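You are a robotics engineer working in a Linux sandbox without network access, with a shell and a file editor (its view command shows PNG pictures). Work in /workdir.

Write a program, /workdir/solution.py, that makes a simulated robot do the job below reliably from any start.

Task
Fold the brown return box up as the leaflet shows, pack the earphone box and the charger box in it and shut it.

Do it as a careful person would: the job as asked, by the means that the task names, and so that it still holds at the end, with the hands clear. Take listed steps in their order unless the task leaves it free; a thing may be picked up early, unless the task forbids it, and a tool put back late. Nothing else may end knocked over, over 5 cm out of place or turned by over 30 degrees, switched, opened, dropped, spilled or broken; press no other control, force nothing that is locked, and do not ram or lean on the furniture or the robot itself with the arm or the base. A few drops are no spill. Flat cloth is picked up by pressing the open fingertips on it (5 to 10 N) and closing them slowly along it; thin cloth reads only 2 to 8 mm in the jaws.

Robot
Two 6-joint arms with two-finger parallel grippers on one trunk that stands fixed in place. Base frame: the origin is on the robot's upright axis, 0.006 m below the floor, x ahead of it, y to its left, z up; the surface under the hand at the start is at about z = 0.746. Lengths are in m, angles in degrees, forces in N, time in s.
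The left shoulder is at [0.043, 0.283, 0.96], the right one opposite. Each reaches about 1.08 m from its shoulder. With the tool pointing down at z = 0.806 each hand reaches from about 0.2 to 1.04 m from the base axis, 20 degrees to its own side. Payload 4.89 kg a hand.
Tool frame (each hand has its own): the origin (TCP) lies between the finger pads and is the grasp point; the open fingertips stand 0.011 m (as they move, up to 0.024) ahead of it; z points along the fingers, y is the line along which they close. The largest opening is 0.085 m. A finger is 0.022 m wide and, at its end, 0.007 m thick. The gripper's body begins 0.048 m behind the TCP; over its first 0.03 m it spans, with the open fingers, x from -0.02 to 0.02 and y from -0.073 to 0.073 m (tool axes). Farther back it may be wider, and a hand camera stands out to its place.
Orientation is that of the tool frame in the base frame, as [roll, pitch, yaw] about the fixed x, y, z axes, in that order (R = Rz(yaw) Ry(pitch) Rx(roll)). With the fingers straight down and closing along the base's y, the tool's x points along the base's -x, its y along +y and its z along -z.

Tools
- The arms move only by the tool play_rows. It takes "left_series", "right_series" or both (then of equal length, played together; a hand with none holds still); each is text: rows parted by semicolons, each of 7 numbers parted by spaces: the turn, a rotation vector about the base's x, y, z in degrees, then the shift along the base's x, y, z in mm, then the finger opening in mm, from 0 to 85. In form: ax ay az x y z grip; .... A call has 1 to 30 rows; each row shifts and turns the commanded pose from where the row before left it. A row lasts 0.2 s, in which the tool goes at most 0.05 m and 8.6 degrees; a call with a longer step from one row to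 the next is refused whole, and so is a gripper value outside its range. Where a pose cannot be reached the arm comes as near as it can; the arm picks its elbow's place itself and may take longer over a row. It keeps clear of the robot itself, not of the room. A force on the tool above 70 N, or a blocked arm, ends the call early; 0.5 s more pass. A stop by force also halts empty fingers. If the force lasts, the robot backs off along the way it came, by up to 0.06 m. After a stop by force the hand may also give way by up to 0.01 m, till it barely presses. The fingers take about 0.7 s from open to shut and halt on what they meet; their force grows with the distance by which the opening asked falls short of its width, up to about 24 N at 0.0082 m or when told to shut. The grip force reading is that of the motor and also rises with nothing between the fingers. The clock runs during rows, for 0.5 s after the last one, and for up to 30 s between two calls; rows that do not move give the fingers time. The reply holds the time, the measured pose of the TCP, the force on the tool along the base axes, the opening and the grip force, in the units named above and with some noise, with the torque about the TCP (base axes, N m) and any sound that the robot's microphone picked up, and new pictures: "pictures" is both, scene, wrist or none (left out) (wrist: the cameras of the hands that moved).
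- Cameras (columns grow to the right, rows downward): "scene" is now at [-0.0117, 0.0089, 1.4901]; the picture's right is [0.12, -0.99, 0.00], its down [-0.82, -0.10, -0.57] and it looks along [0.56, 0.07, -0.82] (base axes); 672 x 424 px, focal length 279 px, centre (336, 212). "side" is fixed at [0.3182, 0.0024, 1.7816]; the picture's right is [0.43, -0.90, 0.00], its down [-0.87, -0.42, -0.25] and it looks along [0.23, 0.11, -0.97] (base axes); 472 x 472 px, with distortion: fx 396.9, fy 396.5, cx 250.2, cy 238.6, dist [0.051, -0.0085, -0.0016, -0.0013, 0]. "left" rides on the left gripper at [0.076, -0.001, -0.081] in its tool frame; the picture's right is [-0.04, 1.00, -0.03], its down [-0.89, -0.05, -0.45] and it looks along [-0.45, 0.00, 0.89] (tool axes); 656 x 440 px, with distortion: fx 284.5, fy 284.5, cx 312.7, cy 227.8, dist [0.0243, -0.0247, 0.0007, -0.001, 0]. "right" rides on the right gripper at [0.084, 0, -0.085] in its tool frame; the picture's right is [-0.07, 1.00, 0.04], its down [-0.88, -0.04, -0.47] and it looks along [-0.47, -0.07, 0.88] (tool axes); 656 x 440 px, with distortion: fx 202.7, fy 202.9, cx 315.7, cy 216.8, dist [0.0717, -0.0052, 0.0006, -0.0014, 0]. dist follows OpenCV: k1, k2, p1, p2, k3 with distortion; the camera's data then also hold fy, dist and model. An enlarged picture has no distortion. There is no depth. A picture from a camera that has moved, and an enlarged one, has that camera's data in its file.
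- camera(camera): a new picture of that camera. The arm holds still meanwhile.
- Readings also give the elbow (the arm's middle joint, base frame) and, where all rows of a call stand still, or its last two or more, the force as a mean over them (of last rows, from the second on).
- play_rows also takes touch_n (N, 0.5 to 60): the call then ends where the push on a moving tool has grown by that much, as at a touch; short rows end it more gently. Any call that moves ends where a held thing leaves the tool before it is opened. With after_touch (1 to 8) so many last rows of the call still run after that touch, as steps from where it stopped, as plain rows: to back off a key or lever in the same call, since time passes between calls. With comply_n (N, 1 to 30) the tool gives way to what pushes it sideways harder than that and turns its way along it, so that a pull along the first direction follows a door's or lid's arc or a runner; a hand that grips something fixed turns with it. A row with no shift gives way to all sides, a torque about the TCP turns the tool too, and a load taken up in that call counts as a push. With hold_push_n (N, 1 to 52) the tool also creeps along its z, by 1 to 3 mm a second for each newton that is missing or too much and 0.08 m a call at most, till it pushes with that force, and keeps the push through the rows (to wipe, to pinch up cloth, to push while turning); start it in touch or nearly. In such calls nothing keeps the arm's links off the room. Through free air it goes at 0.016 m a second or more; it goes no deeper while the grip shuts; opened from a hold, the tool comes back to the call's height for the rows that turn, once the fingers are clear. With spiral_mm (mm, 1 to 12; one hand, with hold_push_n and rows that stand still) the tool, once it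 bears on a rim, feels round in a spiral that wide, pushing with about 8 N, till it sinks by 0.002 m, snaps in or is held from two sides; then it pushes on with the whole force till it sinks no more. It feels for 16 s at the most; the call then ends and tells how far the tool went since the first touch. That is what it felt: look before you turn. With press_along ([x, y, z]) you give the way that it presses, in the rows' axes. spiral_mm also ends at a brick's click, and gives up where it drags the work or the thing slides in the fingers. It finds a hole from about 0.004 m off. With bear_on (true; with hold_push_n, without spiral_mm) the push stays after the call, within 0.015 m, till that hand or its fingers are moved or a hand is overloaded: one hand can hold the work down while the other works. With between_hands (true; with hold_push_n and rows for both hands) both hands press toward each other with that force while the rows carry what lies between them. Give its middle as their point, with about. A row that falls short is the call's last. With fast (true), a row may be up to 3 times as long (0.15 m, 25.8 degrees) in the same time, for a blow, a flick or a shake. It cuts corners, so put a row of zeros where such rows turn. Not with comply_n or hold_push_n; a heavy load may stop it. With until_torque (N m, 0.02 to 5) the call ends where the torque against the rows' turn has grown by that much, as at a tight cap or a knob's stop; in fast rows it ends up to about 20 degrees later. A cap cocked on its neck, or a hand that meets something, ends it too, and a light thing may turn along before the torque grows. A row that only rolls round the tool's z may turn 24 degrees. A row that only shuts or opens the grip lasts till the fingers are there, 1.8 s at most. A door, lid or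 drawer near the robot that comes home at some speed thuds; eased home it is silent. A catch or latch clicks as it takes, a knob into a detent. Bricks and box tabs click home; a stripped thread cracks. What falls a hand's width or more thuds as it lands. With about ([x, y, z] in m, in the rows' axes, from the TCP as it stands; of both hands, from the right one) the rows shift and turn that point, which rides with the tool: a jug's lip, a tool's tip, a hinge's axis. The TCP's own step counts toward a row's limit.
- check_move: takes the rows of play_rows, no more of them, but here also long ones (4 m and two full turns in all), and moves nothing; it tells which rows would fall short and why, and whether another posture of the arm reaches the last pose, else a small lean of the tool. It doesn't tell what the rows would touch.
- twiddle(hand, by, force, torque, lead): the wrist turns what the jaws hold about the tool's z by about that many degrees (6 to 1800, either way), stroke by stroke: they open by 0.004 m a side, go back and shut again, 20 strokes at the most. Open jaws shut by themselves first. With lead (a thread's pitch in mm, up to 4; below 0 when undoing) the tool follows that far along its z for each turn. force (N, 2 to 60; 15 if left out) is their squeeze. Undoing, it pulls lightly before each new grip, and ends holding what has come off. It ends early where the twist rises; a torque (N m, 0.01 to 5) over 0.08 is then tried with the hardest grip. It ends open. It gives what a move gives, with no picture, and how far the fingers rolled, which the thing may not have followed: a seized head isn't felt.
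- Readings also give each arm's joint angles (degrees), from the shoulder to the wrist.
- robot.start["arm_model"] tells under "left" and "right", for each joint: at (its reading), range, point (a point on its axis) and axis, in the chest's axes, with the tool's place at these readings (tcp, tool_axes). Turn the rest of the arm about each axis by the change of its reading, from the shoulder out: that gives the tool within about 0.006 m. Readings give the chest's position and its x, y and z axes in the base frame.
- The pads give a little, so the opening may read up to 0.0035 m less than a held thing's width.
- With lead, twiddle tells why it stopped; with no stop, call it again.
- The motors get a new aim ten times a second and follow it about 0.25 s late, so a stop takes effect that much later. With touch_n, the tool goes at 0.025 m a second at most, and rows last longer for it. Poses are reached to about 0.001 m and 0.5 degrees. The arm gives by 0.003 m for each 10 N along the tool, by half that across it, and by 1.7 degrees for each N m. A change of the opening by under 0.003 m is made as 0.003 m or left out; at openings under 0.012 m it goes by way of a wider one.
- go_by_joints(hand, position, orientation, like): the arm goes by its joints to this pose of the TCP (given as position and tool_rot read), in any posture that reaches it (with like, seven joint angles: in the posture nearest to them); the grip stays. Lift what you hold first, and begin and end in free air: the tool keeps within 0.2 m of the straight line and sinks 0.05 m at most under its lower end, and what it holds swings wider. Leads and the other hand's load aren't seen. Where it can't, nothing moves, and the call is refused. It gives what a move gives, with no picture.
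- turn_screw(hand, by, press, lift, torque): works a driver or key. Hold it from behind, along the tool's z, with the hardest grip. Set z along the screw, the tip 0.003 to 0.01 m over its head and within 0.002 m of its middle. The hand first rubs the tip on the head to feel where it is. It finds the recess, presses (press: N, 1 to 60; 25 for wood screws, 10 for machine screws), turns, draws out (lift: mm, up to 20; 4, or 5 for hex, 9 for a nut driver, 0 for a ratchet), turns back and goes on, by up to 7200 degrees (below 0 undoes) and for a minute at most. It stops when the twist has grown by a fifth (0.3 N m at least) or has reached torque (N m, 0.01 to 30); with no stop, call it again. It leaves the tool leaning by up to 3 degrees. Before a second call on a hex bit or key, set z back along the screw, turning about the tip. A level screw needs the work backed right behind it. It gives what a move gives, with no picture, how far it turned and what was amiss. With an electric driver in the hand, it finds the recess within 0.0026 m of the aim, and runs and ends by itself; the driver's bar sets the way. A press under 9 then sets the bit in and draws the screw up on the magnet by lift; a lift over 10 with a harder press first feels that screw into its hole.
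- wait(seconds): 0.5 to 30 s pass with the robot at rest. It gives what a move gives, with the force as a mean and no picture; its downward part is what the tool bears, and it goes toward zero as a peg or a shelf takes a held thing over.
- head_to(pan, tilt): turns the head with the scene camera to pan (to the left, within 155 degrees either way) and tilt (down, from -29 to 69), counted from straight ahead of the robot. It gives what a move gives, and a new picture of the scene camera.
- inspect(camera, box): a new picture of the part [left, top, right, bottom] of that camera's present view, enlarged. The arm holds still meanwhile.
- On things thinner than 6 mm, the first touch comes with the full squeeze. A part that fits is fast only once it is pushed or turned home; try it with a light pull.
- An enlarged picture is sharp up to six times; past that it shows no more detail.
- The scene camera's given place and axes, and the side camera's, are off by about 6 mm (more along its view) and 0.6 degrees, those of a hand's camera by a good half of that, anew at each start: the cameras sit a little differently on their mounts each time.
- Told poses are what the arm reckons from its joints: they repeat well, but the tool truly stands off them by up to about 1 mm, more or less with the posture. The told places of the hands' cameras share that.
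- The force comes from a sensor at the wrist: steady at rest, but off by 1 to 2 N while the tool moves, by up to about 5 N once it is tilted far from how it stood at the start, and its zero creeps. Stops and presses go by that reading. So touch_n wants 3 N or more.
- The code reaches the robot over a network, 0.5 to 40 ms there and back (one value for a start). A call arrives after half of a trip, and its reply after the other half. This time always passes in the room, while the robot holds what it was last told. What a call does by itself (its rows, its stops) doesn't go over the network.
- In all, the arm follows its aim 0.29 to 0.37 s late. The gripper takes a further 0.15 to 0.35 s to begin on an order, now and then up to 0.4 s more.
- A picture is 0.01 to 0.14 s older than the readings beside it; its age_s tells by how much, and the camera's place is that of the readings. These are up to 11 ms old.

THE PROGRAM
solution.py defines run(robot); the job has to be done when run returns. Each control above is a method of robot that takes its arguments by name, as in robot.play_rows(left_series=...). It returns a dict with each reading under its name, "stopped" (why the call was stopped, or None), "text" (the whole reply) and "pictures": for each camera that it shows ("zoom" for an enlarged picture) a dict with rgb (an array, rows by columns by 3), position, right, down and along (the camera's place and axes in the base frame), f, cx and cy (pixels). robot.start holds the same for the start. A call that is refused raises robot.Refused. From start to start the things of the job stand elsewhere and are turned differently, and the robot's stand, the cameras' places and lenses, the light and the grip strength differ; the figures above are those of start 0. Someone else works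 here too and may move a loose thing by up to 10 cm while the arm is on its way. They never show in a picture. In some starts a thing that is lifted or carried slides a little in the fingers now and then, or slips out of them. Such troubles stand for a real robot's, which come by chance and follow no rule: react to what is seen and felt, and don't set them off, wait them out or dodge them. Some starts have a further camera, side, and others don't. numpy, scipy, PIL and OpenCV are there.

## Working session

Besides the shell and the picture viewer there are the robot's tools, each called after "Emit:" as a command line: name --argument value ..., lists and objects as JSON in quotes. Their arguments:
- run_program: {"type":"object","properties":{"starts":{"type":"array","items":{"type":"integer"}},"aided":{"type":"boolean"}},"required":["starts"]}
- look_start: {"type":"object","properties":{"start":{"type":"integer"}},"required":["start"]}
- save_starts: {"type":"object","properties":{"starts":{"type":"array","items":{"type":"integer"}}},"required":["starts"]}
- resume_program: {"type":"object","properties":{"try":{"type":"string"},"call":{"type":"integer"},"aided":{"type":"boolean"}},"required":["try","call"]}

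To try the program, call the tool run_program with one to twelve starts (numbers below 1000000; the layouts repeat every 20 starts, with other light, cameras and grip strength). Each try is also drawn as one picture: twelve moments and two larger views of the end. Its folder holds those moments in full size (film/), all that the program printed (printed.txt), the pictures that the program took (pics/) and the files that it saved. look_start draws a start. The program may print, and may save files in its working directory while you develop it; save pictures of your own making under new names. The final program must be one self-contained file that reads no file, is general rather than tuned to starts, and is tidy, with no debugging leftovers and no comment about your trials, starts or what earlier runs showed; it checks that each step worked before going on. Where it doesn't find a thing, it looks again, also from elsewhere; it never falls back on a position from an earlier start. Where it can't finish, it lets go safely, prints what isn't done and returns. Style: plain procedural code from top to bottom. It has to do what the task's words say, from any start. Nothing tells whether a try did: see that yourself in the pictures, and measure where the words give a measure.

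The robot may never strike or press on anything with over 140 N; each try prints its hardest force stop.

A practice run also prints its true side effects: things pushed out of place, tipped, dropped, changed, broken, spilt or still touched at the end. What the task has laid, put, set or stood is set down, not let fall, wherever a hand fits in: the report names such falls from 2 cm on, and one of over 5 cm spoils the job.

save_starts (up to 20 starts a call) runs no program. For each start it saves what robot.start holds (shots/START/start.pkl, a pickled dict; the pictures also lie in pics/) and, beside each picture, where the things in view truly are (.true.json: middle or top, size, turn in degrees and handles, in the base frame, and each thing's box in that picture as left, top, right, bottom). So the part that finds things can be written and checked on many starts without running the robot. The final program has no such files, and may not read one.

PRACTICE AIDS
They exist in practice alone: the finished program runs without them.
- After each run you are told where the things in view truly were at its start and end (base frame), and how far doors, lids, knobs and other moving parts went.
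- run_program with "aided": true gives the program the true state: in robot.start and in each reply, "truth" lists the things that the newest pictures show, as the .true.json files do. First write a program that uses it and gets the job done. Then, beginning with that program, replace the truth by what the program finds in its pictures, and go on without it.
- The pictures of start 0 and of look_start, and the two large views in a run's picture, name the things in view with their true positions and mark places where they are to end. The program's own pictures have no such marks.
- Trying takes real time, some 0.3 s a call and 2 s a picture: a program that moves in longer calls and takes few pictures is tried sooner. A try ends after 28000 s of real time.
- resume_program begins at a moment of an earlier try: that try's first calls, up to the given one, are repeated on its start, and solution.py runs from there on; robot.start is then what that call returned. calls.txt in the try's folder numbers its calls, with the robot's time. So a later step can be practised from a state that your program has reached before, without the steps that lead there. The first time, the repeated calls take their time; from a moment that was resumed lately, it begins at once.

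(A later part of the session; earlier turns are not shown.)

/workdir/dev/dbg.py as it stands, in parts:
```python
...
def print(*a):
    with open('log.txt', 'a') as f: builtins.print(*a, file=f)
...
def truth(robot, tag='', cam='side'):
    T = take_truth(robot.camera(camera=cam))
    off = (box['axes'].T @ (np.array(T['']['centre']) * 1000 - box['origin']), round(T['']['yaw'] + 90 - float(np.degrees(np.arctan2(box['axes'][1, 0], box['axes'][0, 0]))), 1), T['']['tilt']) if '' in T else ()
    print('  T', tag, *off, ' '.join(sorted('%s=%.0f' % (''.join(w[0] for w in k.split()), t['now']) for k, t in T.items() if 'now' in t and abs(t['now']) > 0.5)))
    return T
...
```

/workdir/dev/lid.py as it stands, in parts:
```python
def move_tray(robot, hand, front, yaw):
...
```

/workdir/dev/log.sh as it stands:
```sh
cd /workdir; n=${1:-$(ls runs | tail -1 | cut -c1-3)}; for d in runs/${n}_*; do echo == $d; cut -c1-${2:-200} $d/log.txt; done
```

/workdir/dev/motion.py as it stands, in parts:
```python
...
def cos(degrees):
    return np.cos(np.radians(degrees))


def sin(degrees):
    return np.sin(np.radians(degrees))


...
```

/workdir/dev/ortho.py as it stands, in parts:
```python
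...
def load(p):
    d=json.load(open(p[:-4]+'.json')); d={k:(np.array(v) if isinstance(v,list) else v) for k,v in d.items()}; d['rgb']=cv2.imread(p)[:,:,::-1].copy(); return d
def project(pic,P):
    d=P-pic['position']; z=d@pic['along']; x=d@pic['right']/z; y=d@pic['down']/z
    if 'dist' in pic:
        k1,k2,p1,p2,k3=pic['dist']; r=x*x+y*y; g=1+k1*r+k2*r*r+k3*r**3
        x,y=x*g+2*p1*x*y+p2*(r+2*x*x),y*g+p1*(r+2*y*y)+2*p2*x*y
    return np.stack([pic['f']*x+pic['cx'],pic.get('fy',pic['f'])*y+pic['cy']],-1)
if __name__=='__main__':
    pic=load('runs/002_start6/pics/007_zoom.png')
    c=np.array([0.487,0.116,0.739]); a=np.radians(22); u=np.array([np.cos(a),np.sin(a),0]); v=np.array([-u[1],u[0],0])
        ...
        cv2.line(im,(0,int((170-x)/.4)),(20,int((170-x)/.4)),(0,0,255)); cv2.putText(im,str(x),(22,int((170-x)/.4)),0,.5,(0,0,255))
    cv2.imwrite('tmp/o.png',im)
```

```bash
cd /workdir && ls shots/0 shots/0/pics runs/035_start2 runs/035_start2/pics && cat shots/0/pics/000_scene.true.json | head -c 5000; cat runs/035_start2/pics/002_zoom.json; cat runs/035_start2/pics/007_left.json; cat dev/sheet.py dev/lg.sh; python3 -c "
import pickle
d=pickle.load(open('shots/0/start.pkl','rb')); print(d.keys()); print({k:(v if k!='rgb' else v.shape) for k,v in d['pictures']['left'].items()})"
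```

```text
runs/035_start2:
calls.txt
film
film.png
log.txt
pics
printed.txt
solution.py
truth.pkl

runs/035_start2/pics:
000_left.json
000_left.png
000_right.json
000_right.png
000_scene.json
000_scene.png
000_side.json
000_side.png
001_scene.json
001_scene.png
002_zoom.json
002_zoom.png
007_left.json
007_left.png
011_left.json
011_left.png
017_right.json
017_right.png
021_right.json
021_right.png
023_zoom.json
023_zoom.png
024_side.json
024_side.png

shots/0:
pics
start.pkl

shots/0/pics:
000_left.json
000_left.png
000_left.true.json
000_right.json
000_right.png
000_right.true.json
000_scene.json
000_scene.png
000_scene.true.json
000_side.json
000_side.png
000_side.true.json
{"time_s": 0.0, "things": [{"name": "brown return box", "centre": [0.496, 0.003, 0.747], "size": [0.157, 0.151, 0.003], "yaw": -57.0, "tilt": 0, "foot_top_z": [0.746, 0.749], "box": [324, 188, 390, 240]}, {"name": "earphone box", "centre": [0.547, 0.316, 0.755], "size": [0.054, 0.062, 0.019], "yaw": -47.0, "tilt": 0, "foot_top_z": [0.746, 0.765], "box": [253, 178, 277, 200]}, {"name": "brown return box inside", "top": [0.498, 0.004, 0.749], "size": [0.13, 0.114], "yaw": -57.0}, {"name": "charger box", "centre": [0.524, -0.229, 0.755], "size": [0.046, 0.078, 0.019], "yaw": -95.0, "tilt": 0, "foot_top_z": [0.746, 0.765], "box": [422, 199, 439, 224]}, {"name": "brown return box left lid wing", "centre": [0.618, 0.197, 0.747], "handles": [[0.619, 0.22, 0.747]], "moves": "turns", "axis": [0.84, 0.55, 0.0], "pivot": [0.627, 0.177, 0.747], "now": 0.0, "shut_open": [90.0, 0.0], "box": [293, 165, 318, 190]}, {"name": "brown return box right front ear", "centre": [0.472, -0.141, 0.747], "handles": [[0.452, -0.148, 0.747]], "moves": "turns", "axis": [-0.55, 0.84, 0.0], "pivot": [0.495, -0.127, 0.747], "now":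 -0.0, "shut_open": [90.0, 0.0], "box": [390, 214, 412, 234]}, {"name": "brown return box left back ear", "centre": [0.523, 0.149, 0.747], "handles": [[0.549, 0.151, 0.747]], "moves": "turns", "axis": [0.55, -0.84, 0.0], "pivot": [0.498, 0.134, 0.747], "now": 0.0, "shut_open": [90.0, 0.0], "box": [304, 192, 324, 210]}, {"name": "brown return box lid", "centre": [0.668, 0.115, 0.747], "moves": "turns", "axis": [0.55, -0.84, 0.0], "pivot": [0.608, 0.076, 0.747], "now": 0.0, "shut_open": [90.0, 0.0], "box": [303, 151, 357, 191]}, {"name": "brown return box right side", "centre": [0.555, -0.087, 0.747], "moves": "turns", "axis": [-0.84, -0.55, 0.0], "pivot": [0.539, -0.062, 0.747], "now": -0.0, "shut_open": [90.0, 0.0], "box": [367, 183, 405, 220]}, {"name": "brown return box lid flap", "centre": [0.747, 0.166, 0.747], "handles": [[0.761, 0.176, 0.747]], "moves": "turns", "axis": [0.55, -0.84, 0.0], "pivot": [0.726, 0.153, 0.747], "now": 0.0, "shut_open": [90.0, 0.0], "box": [302, 144, 338, 163]}, {"name": "brown return box back wall", "centre": [0.584, 0.06, 0.747], "moves": "turns", "axis": [0.55, -0.84, 0.0], "pivot": [0.56, 0.045, 0.747], "now": -0.0, "shut_open": [90.0, 0.0], "box": [317, 176, 366, 204]}, {"name": "brown return box front wall", "centre": [0.409, -0.054, 0.747], "moves": "turns", "axis": [-0.55, 0.84, 0.0], "pivot": [0.433, -0.038, 0.747], "now": -0.0, "shut_open": [90.0, 0.0], "box": [345, 221, 401, 257]}, {"name": "brown return box wall top", "centre": [0.382, -0.072, 0.747], "moves": "turns", "axis": [-0.55, 0.84, 0.0], "pivot": [0.385, -0.07, 0.747], "now": -0.0, "shut_open": [90.0, 0.0], "box": [355, 236, 400, 258]}, {"name": "brown return box left side", "centre": [0.438, 0.093, 0.747], "moves": "turns", "axis": [0.84, 0.55, 0.0], "pivot": [0.454,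 0.069, 0.747], "now": -0.0, "shut_open": [90.0, 0.0], "box": [309, 205, 345, 248]}, {"name": "brown return box inner wall", "centre": [0.355, -0.089, 0.747], "handles": [[0.338, -0.1, 0.747]], "moves": "turns", "axis": [-0.55, 0.84, 0.0], "pivot": [0.379, -0.073, 0.747], "now": -0.0, "shut_open": [90.0, 0.0], "box": [356, 238, 410, 274]}, {"name": "brown return box right back ear", "centre": [0.64, -0.031, 0.747], "handles": [[0.656, -0.015, 0.747]], "moves": "turns", "axis": [0.55, -0.84, 0.0], "pivot": [0.616, -0.048, 0.747], "now": 0.0, "shut_open": [90.0, 0.0], "box": [359, 172, 381, 188]}]}{"position": [-0.0095, 0.0117, 1.4932], "right": [0.1514, -0.9885, 0.0], "down": [-0.7919, -0.1213, -0.5985], "along": [0.5916, 0.0906, -0.8011], "f": 877.3, "cx": 323.1, "cy": 246.0, "age_s": 0.122}{"position": [0.58, 0.0089, 1.0911], "right": [-0.9571, 0.2895, 0.0146], "down": [0.2609, 0.8385, 0.4784], "along": [0.1263, 0.4617, -0.8781], "f": 193.1, "cx": 333.5, "cy": 228.0, "fy": 192.7, "dist": [0.041, 0.0007, 0.0011, 0.0007, 0], "model": "radial", "age_s": 0.122}import sys,glob,cv2,numpy as np
# usage: sheet.py rundir [pattern] [first] [count] [cols]
a=sys.argv; fs=sorted(glob.glob(f'/workdir/runs/{a[1]}*/pics/*{a[2] if len(a)>2 else "zoom"}.png'))
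i=int(a[3]) if len(a)>3 else 0; fs=fs[i:][:int(a[4]) if len(a)>4 else 6]; c=int(a[5]) if len(a)>5 else 2
w=672 if c<=2 else 1500//c; I=[]
for f in fs:
    im=cv2.imread(f); im=cv2.resize(im,(int(im.shape[1]*424/im.shape[0]),424)); im=np.pad(im,((0,0),(0,max(0,672-im.shape[1])),(0,0)))[:,:672]
    im=cv2.resize(im,(w,w*424//672),interpolation=cv2.INTER_AREA); cv2.putText(im,f.split('/')[-3][4:]+' '+f.split('/')[-1][:3],(3,14),0,.5,(0,255,255)); I.append(im)
while len(I)%c: I.append(I[0]*0)
cv2.imwrite('/workdir/tmp/s.png',np.vstack([np.hstack(I[k:k+c]) for k in range(0,len(I),c)]))
sh /workdir/dev/log.sh "$1" 200 | sed -E 's/ (fw|iw|lfe|rfe|wt)=[-0-9]+//g; s/ t=[0-9]+//; s/ w 0.0//g; s/\[ +/[/g; s/  +/ /g' | awk '/^ T /{k=$0; sub(/^ T [a-z ]*/,"",k); if(k==p){printf " (same)"; next}; p=k} {printf "\n%s",$0} END{print ""}'
dict_keys(['stopped', 'text', 't', 'left_position', 'left_tool_rot', 'left_force', 'left_torque', 'left_grip_width', 'left_grip_force', 'left_joint angles', 'left_elbow', 'right_position', 'right_tool_rot', 'right_force', 'right_torque', 'right_grip_width', 'right_grip_force', 'right_joint angles', 'right_elbow', 'chest position', 'chest axes', 'head pan, tilt', 'pictures', 'arm_model'])
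{'position': array([0.5217, 0.216 , 1.0726]), 'right': array([0.0414, 0.9988, 0.0265]), 'down': array([ 0.8926, -0.0488,  0.4482]), 'along': array([ 0.4489,  0.005 , -0.8935]), 'f': 284.5, 'cx': 312.7, 'cy': 227.8, 'fy': 284.5, 'dist': array([ 0.0243, -0.0247,  0.0007, -0.001 ,  0.    ]), 'model': 'radial', 'age_s': 0.029, 'rgb': (440, 656, 3)}
```

View /workdir/runs/035_start2/pics/023_zoom.png

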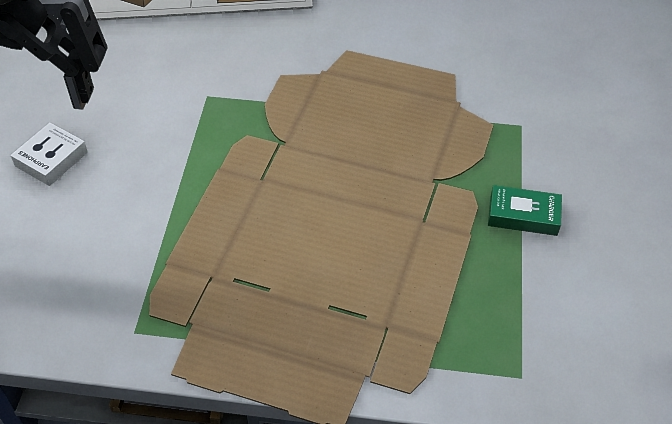

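```bash
cd /workdir && python3 -c "
import cv2,numpy as np
I=[cv2.imread('runs/035_start2/pics/%s.png'%n) for n in ('007_left','011_left','017_right','021_right')]
print([i.shape for i in I])
cv2.imwrite('tmp/s.png',np.vstack([np.hstack(I[:2]),np.hstack(I[2:])]))
import pickle
for s in range(20):
    d=pickle.load(open('shots/%d/start.pkl'%s,'rb'))
    print(s,[(k,v['rgb'].shape[:2],v['f'],v.get('model')) for k,v in d['pictures'].items()], d['head pan, tilt'], d['left_position'],d['right_position'])
"
```

```text
[(440, 656, 3), (440, 656, 3), (440, 656, 3), (440, 656, 3)]
0 [('scene', (424, 672), 279.0, None), ('right', (440, 656), 202.7, 'radial'), ('left', (440, 656), 284.5, 'radial'), ('side', (472, 472), 396.9, 'radial')] [6.8, 55.6] [0.5973, 0.2182, 0.9911] [0.5202, -0.2074, 0.9977]
1 [('scene', (424, 672), 325.2, None), ('right', (440, 656), 224.0, 'radial'), ('left', (440, 656), 229.1, 'radial'), ('side', (472, 472), 459.3, 'radial')] [3.3, 55.3] [0.5209, 0.2067, 1.0133] [0.519, -0.2124, 1.0804]
2 [('scene', (424, 672), 271.0, None), ('right', (440, 656), 198.9, 'radial'), ('left', (440, 656), 193.1, 'radial'), ('side', (472, 472), 367.4, 'radial')] [8.7, 53.2] [0.5813, 0.4749, 1.0431] [0.5579, -0.058, 1.0703]
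3 [('scene', (424, 672), 282.9, None), ('right', (440, 656), 202.2, 'radial'), ('left', (440, 656), 241.2, 'radial'), ('side', (472, 472), 530.4, 'radial')] [-8.8, 59.3] [0.6183, 0.2426, 1.0481] [0.5632, -0.2981, 1.0802]
4 [('scene', (424, 672), 251.7, None), ('right', (440, 656), 235.2, 'radial'), ('left', (440, 656), 264.9, 'radial'), ('side', (472, 472), 588.6, 'radial')] [4.0, 54.8] [0.5073, 0.2381, 1.0536] [0.5719, -0.2221, 0.9921]
5 [('scene', (424, 672), 297.2, None), ('right', (440, 656), 253.9, 'radial'), ('left', (440, 656), 207.9, 'radial'), ('side', (472, 472), 493.1, 'radial')] [-0.8, 56.3] [0.5483, 0.116, 1.0213] [0.6669, -0.4281, 1.066]
6 [('scene', (424, 672), 300.9, None), ('right', (440, 656), 241.8, 'radial'), ('left', (440, 656), 237.3, 'radial'), ('side', (472, 472), 350.1, 'radial')] [15.2, 56.3] [0.5749, 0.4864, 1.0692] [0.6074, -0.1032, 1.0498]
7 [('scene', (424, 672), 263.3, None), ('right', (440, 656), 222.1, 'radial'), ('left', (440, 656), 239.4, 'radial'), ('side', (472, 472), 434.7, 'radial')] [9.3, 59.2] [0.5717, 0.1904, 0.9904] [0.5441, -0.2932, 1.0336]
8 [('scene', (424, 672), 306.0, None), ('right', (440, 656), 260.0, 'radial'), ('left', (440, 656), 306.6, 'radial'), ('side', (472, 472), 358.4, 'radial')] [6.3, 57.5] [0.5063, 0.3283, 1.0575] [0.5335, -0.172, 1.0649]
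9 [('scene', (424, 672), 337.7, None), ('right', (440, 656), 246.8, 'radial'), ('left', (440, 656), 227.9, 'radial'), ('side', (472, 472), 448.0, 'radial')] [0.1, 58.7] [0.6731, 0.2073, 1.0122] [0.6301, -0.2956, 1.0197]
10 [('scene', (424, 672), 277.6, None), ('right', (440, 656), 260.0, 'radial'), ('left', (440, 656), 251.4, 'radial'), ('side', (472, 472), 395.7, 'radial')] [-1.6, 54.4] [0.6482, 0.2821, 0.9995] [0.6005, -0.3652, 1.0518]
11 [('scene', (424, 672), 330.3, None), ('right', (440, 656), 230.2, 'radial'), ('left', (440, 656), 225.4, 'radial'), ('side', (472, 472), 363.3, 'radial')] [0.1, 54.4] [0.6827, 0.2665, 1.0139] [0.7184, -0.3232, 0.9958]
12 [('scene', (424, 672), 293.9, None), ('right', (440, 656), 197.6, 'radial'), ('left', (440, 656), 225.0, 'radial'), ('side', (472, 472), 624.4, 'radial')] [-2.7, 54.7] [0.5816, 0.1218, 1.0559] [0.6588, -0.3251, 1.0749]
13 [('scene', (424, 672), 307.1, None), ('right', (440, 656), 206.6, 'radial'), ('left', (440, 656), 259.1, 'radial'), ('side', (472, 472), 440.8, 'radial')] [-2.5, 56.2] [0.6509, 0.2327, 1.0289] [0.6643, -0.323, 0.9813]
14 [('scene', (424, 672), 338.9, None), ('right', (440, 656), 248.2, 'radial'), ('left', (440, 656), 235.9, 'radial'), ('side', (472, 472), 386.1, 'radial')] [17.1, 61.8] [0.6793, 0.3867, 0.9805] [0.5558, -0.073, 1.04]
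15 [('scene', (424, 672), 306.5, None), ('right', (440, 656), 232.0, 'radial'), ('left', (440, 656), 242.7, 'radial'), ('side', (472, 472), 353.9, 'radial')] [-3.8, 56.5] [0.5562, 0.2644, 1.0581] [0.607, -0.2305, 0.9754]
16 [('scene', (424, 672), 301.9, None), ('right', (440, 656), 243.1, 'radial'), ('left', (440, 656), 247.4, 'radial'), ('side', (472, 472), 373.1, 'radial')] [1.2, 52.2] [0.5859, 0.1936, 1.034] [0.6357, -0.2395, 1.0753]
17 [('scene', (424, 672), 341.7, None), ('right', (440, 656), 201.5, 'radial'), ('left', (440, 656), 192.7, 'radial'), ('side', (472, 472), 345.4, 'radial')] [-0.7, 56.0] [0.7181, 0.313, 0.9952] [0.7027, -0.3237, 1.0425]
18 [('scene', (424, 672), 312.2, None), ('right', (440, 656), 270.1, 'radial'), ('left', (440, 656), 232.3, 'radial'), ('side', (472, 472), 371.3, 'radial')] [7.5, 53.2] [0.6037, 0.3939, 0.9923] [0.5366, -0.1614, 0.9759]
19 [('scene', (424, 672), 265.1, None), ('right', (440, 656), 241.1, 'radial'), ('left', (440, 656), 265.7, 'radial'), ('side', (472, 472), 386.4, 'radial')] [-0.4, 56.9] [0.6717, 0.2658, 1.0253] [0.6039, -0.3293, 1.0767]
```

View /workdir/tmp/s.png

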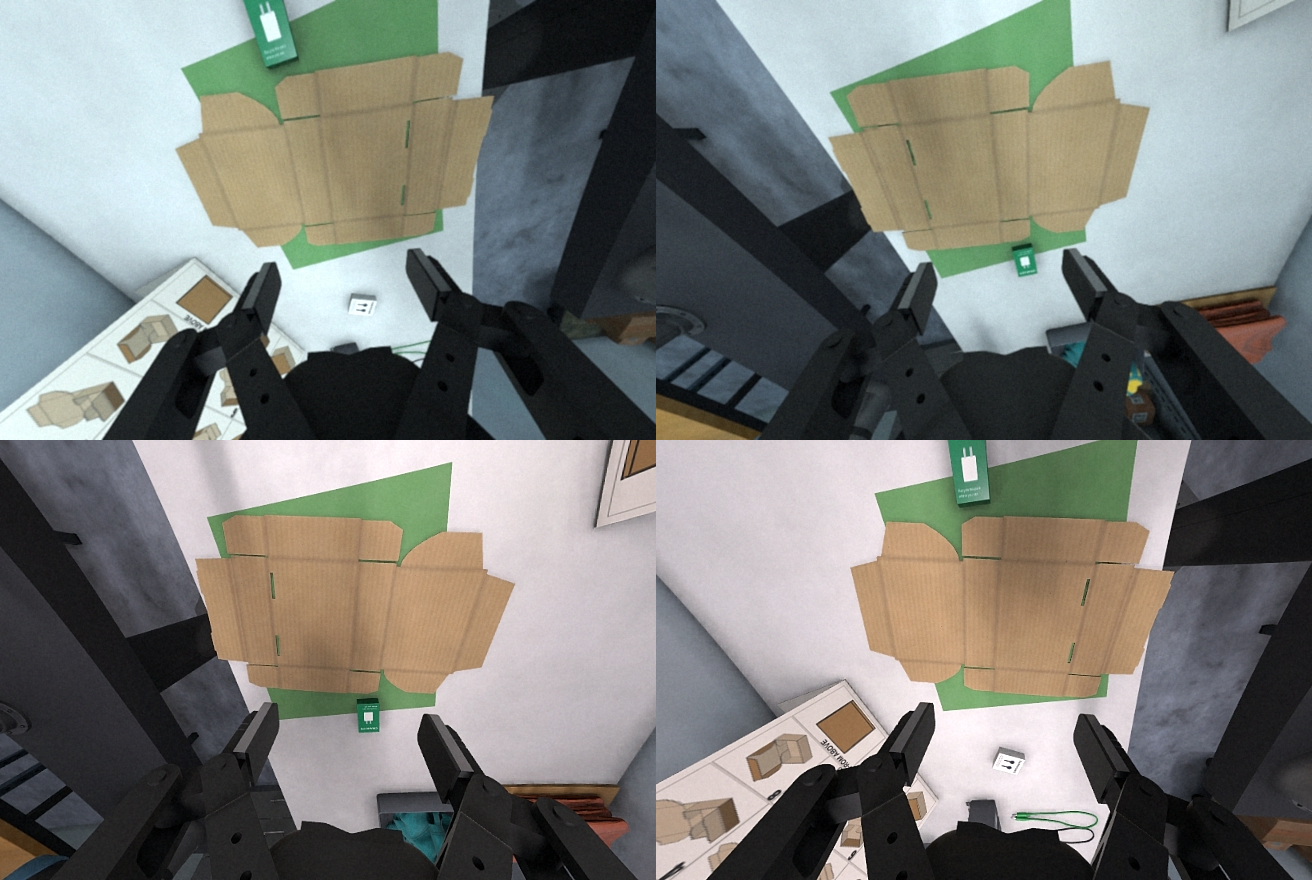

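```bash
cd /workdir && grep -il "someone" runs/*/printed.txt runs/*/calls.txt | head; grep -i "someone" runs/029_start18/* 2>/dev/null | head -3; python3 - <<'E'
import glob,cv2,numpy as np,json
t=[x for x in json.load(open('shots/18/pics/000_side.true.json'))['things'] if x['name']=='charger box'][0]; print(t)
l,tp,r,b=t['box']
out=[]
for f in sorted(glob.glob('runs/029_start18/pics/*side.png')):
    im=cv2.imread(f)[tp:b,l:r].reshape(-1,3).mean(0); out.append('%s:%s'%(f[-12:-9],im.astype(int)))
print(' '.join(out))
E
head -30 runs/029_start18/calls.txt | cut -c1-150
```

```text
{'name': 'charger box', 'centre': [0.539, -0.194, 0.748], 'size': [0.049, 0.084, 0.018], 'yaw': -35.0, 'tilt': 0, 'foot_top_z': [0.739, 0.757], 'box': [352, 175, 386, 201]}
000:[74 89 59] 017:[119 107  75] 022:[118 106  75] 025:[120 108  76] 041:[109  97  72] 046:[110 100  67] 049:[76 91 60] 054:[79 77 66] 056:[56 61 55] 062:[150 131  96] 064:[109 106  85] 079:[124 115  85] 081:[124 115  85] 086:[124 114  85] 088:[124 114  85] 106:[114 109  88] 111:[115 110  89] 113:[114 109  88] 115:[114 109  88] 117:[116 110  89] 119:[117 111  90] 121:[114 109  88] 124:[115 109  88] 127:[115 110  89] 129:[114 109  88] 132:[116 110  89] 134:[115 110  89] 136:[115 110  89] 139:[116 110  89] 141:[115 110  89] 143:[115 110  89] 146:[115 110  89] 151:[69 73 67] 153:[69 73 67] 155:[69 73 67] 158:[69 73 67] 161:[66 70 64] 163:[66 70 64] 165:[66 70 64] 167:[66 70 64] 172:[66 71 65] 174:[71 72 64] 177:[ 89 102  87]
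1 2.9 s play_rows
2 8.1 s play_rows
3 9.9 s play_rows
4 12.3 s play_rows
5 14.6 s play_rows
6 16.6 s play_rows
7 18.2 s play_rows
8 19.7 s play_rows
9 20.9 s play_rows
10 22.1 s play_rows
11 27.6 s play_rows
12 29.2 s play_rows
13 29.2 s camera
14 31.0 s play_rows
15 35.7 s play_rows
16 37.3 s play_rows
17 37.3 s camera
18 41.0 s play_rows
19 41.0 s camera
20 45.6 s play_rows
21 50.0 s play_rows
22 52.0 s play_rows
23 54.4 s play_rows
24 56.6 s play_rows
25 58.9 s play_rows
26 60.5 s play_rows
27 61.7 s play_rows
28 62.9 s play_rows
29 68.4 s play_rows
30 70.0 s play_rows
```

```bash
cd /workdir && python3 - <<'E'
import sys; sys.path.insert(0,'dev')
from ortho import *
import pickle
box,T=pickle.load(open('runs/035_start6/truth.pkl','rb')); print(box)
pic=load('runs/035_start6/pics/023_zoom.png') if __import__('os').path.exists('runs/035_start6/pics/023_zoom.png') else None
import glob; print(glob.glob('runs/035_start6/pics/*.png'))
pic=load('runs/002_start6/pics/007_zoom.png'); print(pic['f'])
c=box['origin']/1000+[0,0,.0026]; u=box['axes'][:,0]; v=box['axes'][:,1]
U,V=np.meshgrid(np.arange(-220,350,.4),np.arange(170,-170,-.4))
P=c+U[...,None]*u/1000+V[...,None]*v/1000
q=project(pic,P).astype(np.float32)
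im=cv2.remap(pic['rgb'],q[...,0],q[...,1],cv2.INTER_CUBIC)[:,:,::-1].copy()
for x in range(-200,350,50):
    cv2.line(im,(int((x+220)/.4),0),(int((x+220)/.4),20),(0,0,255)); cv2.putText(im,str(x),(int((x+220)/.4),32),0,.5,(0,0,255))
for x in range(-150,170,50):
    cv2.line(im,(0,int((170-x)/.4)),(20,int((170-x)/.4)),(0,0,255)); cv2.putText(im,str(x),(22,int((170-x)/.4)),0,.5,(0,0,255))
cv2.imwrite('tmp/o.png',im)
E
```

```text
{'origin': array([487. , 116. , 735.6]), 'axes': array([[ 0.92713839, -0.3747191 ,  0.        ],
       [ 0.3747191 ,  0.92713839,  0.        ],
       [ 0.        ,  0.        ,  1.        ]]), 'W': 166.0, 'D': 149.0, 'H': np.float64(57.21060574835865)}
['runs/035_start6/pics/001_scene.png', 'runs/035_start6/pics/000_scene.png', 'runs/035_start6/pics/023_zoom.png', 'runs/035_start6/pics/000_left.png', 'runs/035_start6/pics/011_left.png', 'runs/035_start6/pics/016_right.png', 'runs/035_start6/pics/000_right.png', 'runs/035_start6/pics/007_left.png', 'runs/035_start6/pics/024_side.png', 'runs/035_start6/pics/002_zoom.png', 'runs/035_start6/pics/020_right.png', 'runs/035_start6/pics/000_side.png']
797.4
```

View /workdir/tmp/o.png

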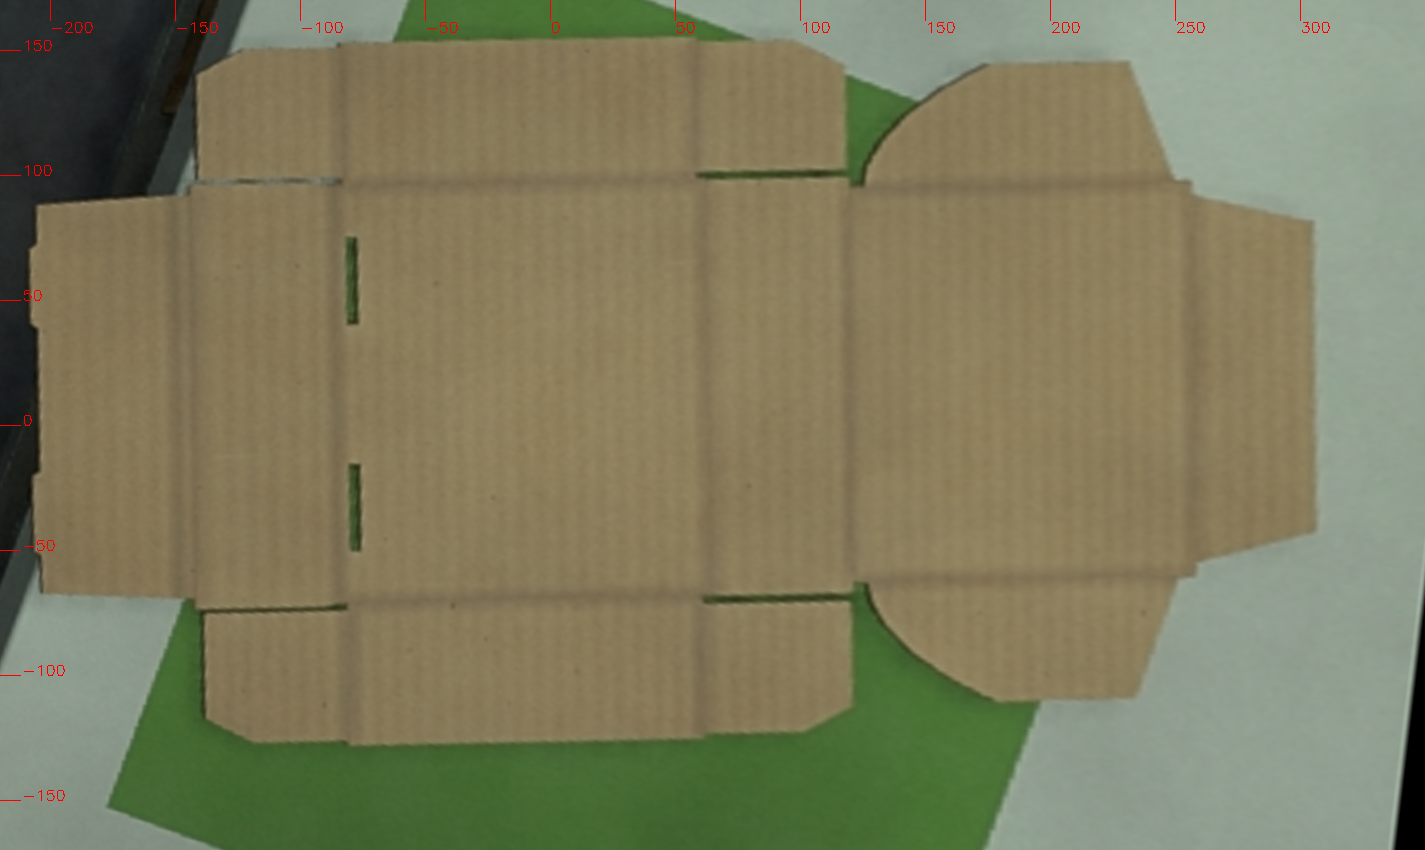

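```bash
cd /workdir && cat dev/tops.py && python3 dev/tops.py && ls -la tmp | tail -20
```

```text
import sys; sys.path.insert(0,'dev')
from ortho import *
I=[]
for s in range(20):
    pic=load(f'shots/{s}/pics/000_scene.png')
    T={t['name']:t for t in json.load(open(f'shots/{s}/pics/000_scene.true.json'))['things']}
    z=T['brown return box']['centre'][2]
    Y,X=np.meshgrid(np.arange(600,-600,-3.2),np.arange(1050,200,-3.2))
    q=project(pic,np.stack([X/1000,Y/1000,X*0+z],-1)).astype(np.float32)
    im=cv2.remap(pic['rgb'],q[...,0],q[...,1],cv2.INTER_CUBIC)[:,:,::-1].copy()
    for x in range(300,1001,100):
        for y in range(-500,501,100): cv2.circle(im,(int((600-y)/3.2),int((1050-x)/3.2)),2 if (x==500 or y==0) else 1,(0,0,255),-1)
    cv2.putText(im,str(s),(3,14),0,.5,(0,255,255)); I.append(im)
cv2.imwrite('tmp/s.png',np.vstack([np.hstack(I[k:k+4]) for k in range(0,20,4)]))
total 14380
drwxr-xr-x 2 agent agent    4096 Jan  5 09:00 .
drwxr-xr-x 9 agent agent    4096 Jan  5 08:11 ..
-rw-r--r-- 1 agent agent 1851170 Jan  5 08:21 g.png
-rw-r--r-- 1 agent agent 1471172 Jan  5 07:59 leaf.png
-rw-r--r-- 1 agent agent  880642 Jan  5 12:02 o.png
-rw-r--r-- 1 agent agent 3747836 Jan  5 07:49 ov0.png
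-rw-r--r-- 1 agent agent 3735726 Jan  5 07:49 ov1.png
-rw-r--r-- 1 agent agent 3017138 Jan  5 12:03 s.png
```

View /workdir/tmp/s.png

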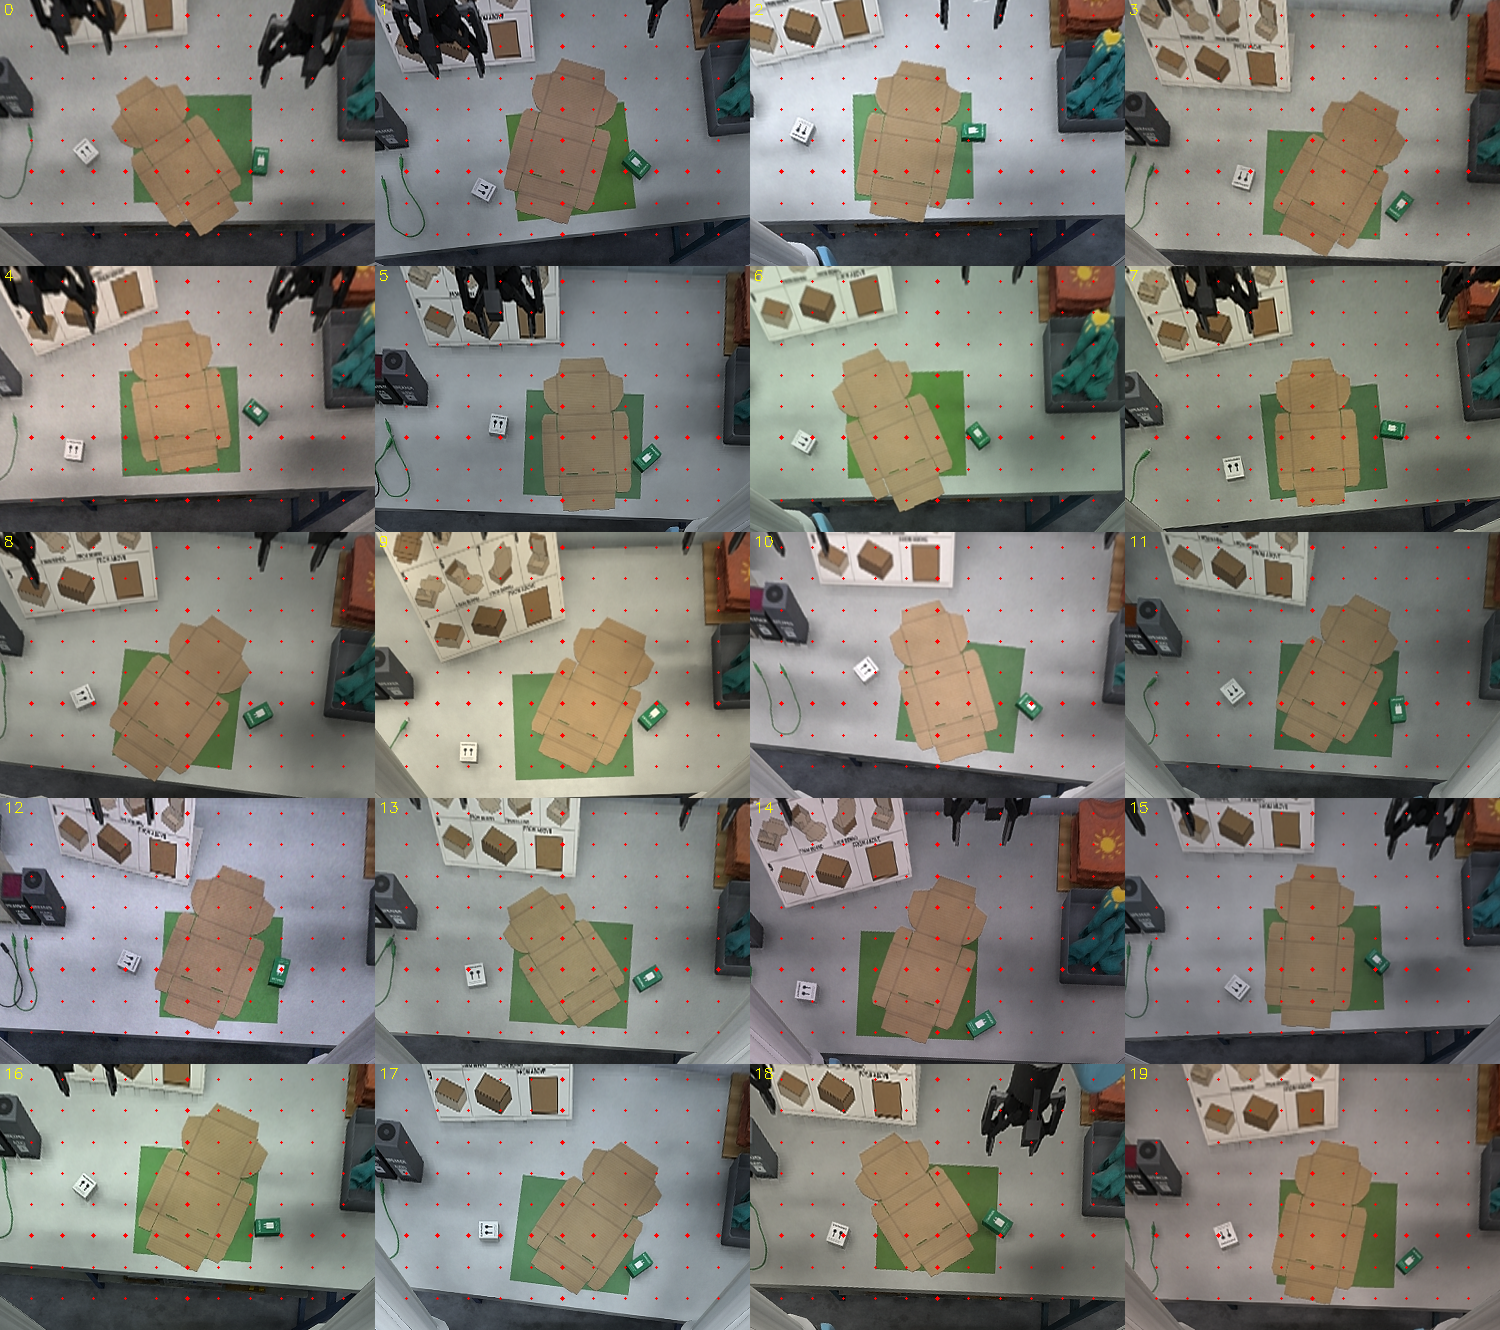

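```bash
cd /workdir
cat > dev/chroma.py <<'E'
import sys; sys.path.insert(0,'dev')
from ortho import *
for s in range(20):
    out=[]
    for cam in ('scene','left','right'):
        pic=load(f'shots/{s}/pics/000_{cam}.png'); px=pic['rgb'].reshape(-1,3); m=px.min(1)
        white=np.median(px[m>=np.percentile(m,70)],0)
        T={t['name']:t for t in json.load(open(f'shots/{s}/pics/000_{cam}.true.json'))['things']}
        n=cv2.GaussianBlur(pic['rgb']/white,(0,0),1)
        def at(P):
            q=project(pic,np.array(P)).round().astype(int)
            return n[q[1],q[0]] if 0<=q[0]<n.shape[1] and 0<=q[1]<n.shape[0] else np.zeros(3)
        txt='w'+'/'.join('%d'%x for x in white)
        if 'brown return box lid' in T: txt+=' c'+'/'.join('%d'%(100*x) for x in at(T['brown return box lid']['centre']))
        if 'charger box' in T:
            l,t,r,b=T['charger box']['box']; p=n[max(t,0):b,max(l,0):r].reshape(-1,3); k=np.argsort(p[:,0]/(p[:,1]+.02)); txt+=' g'+'/'.join('%d'%(100*x) for x in np.median(p[k[:len(k)//4]],0))
        if cam=='scene':
            p=n[150:280,250:420].reshape(-1,3); p=p[(p[:,1]>1.3*p[:,0])&(p[:,1]>1.4*p[:,2])]; txt+=' m'+'/'.join('%d'%(100*x) for x in np.median(p,0))
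        out.append(txt)
    print(s,' | '.join(out))
E
python3 dev/chroma.py; python3 - <<'E'
import sys; sys.path.insert(0,'/workdir/dev')
from ortho import *
import pickle,glob
I=[]
for s in (2,6,7,14):
    box,T=pickle.load(open(f'/workdir/runs/035_start{s}/truth.pkl','rb')); row=[]
    for name in ('earphone box','charger box'):
        t=T[name]; a=np.radians(t['yaw']); u=np.array([np.cos(a),np.sin(a),0]); v=np.array([-u[1],u[0],0]); c=np.array(t['centre'])+[0,0,t['size'][2]/2]
        for f in (f'/workdir/runs/035_start{s}/pics/002_zoom.png',f'/workdir/runs/035_start{s}/pics/000_%s.png'%('left' if name[0]=='e' else 'right')):
            pic=load(f); U,V=np.meshgrid(np.arange(-70,70,.5),np.arange(60,-60,-.5)); q=project(pic,c+U[...,None]*u/1000+V[...,None]*v/1000).astype(np.float32)
            row.append(cv2.remap(pic['rgb'],q[...,0],q[...,1],cv2.INTER_CUBIC)[:,:,::-1])
        print(s,name,t['size'])
    I.append(np.hstack(row))
cv2.imwrite('/workdir/tmp/o.png',np.vstack(I))
E
```

```text
0 w141/141/140 c105/85/65 g30/64/45 m55/76/50 | w145/149/147 c90/74/58 g91/91/91 | w170/159/164 c102/84/66 g34/72/52
1 w125/131/139 g26/64/43 m53/76/36 | w141/150/136 g12/31/18 | w132/144/153 g42/68/54
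2 w158/159/166 c107/92/69 g29/70/50 m55/80/53 | w187/205/210 c91/77/57 g20/68/47 | w202/193/196 c90/75/56 g28/72/52
3 w153/154/148 c92/76/58 g33/64/47 m55/75/50 | w130/130/129 c84/71/55 g15/31/24 | w173/172/167 c95/81/60 g42/73/60
4 w173/166/166 g32/59/45 m52/72/46 | w148/152/146 g17/54/39 | w149/152/155 g37/74/57
5 w127/134/139 c103/89/68 g30/73/53 m23/46/31 | w124/125/128 c100/83/63 g22/69/45 | w150/150/156 c105/92/74 g40/80/57
2 earphone box [0.055, 0.063, 0.019]
2 charger box [0.044, 0.075, 0.019]
6 earphone box [0.052, 0.06, 0.017]
6 charger box [0.043, 0.073, 0.019]
7 earphone box [0.058, 0.066, 0.017]
7 charger box [0.044, 0.074, 0.018]
14 earphone box [0.055, 0.063, 0.019]
14 charger box [0.049, 0.083, 0.017]Traceback (most recent call last):
  File "/workdir/dev/chroma.py", line 16, in <module>
    l,t,r,b=T['charger box']['box']; p=n[max(t,0):b,max(l,0):r].reshape(-1,3); k=np.argsort(p[:,0]/(p[:,1]+.02)); txt+=' g'+'/'.join('%d'%(100*x) for x in np.median(p[k[:len(k)//4]],0))
            ~~~~~~~~~~~~~~~~^^^^^^^
KeyError: 'box'
```

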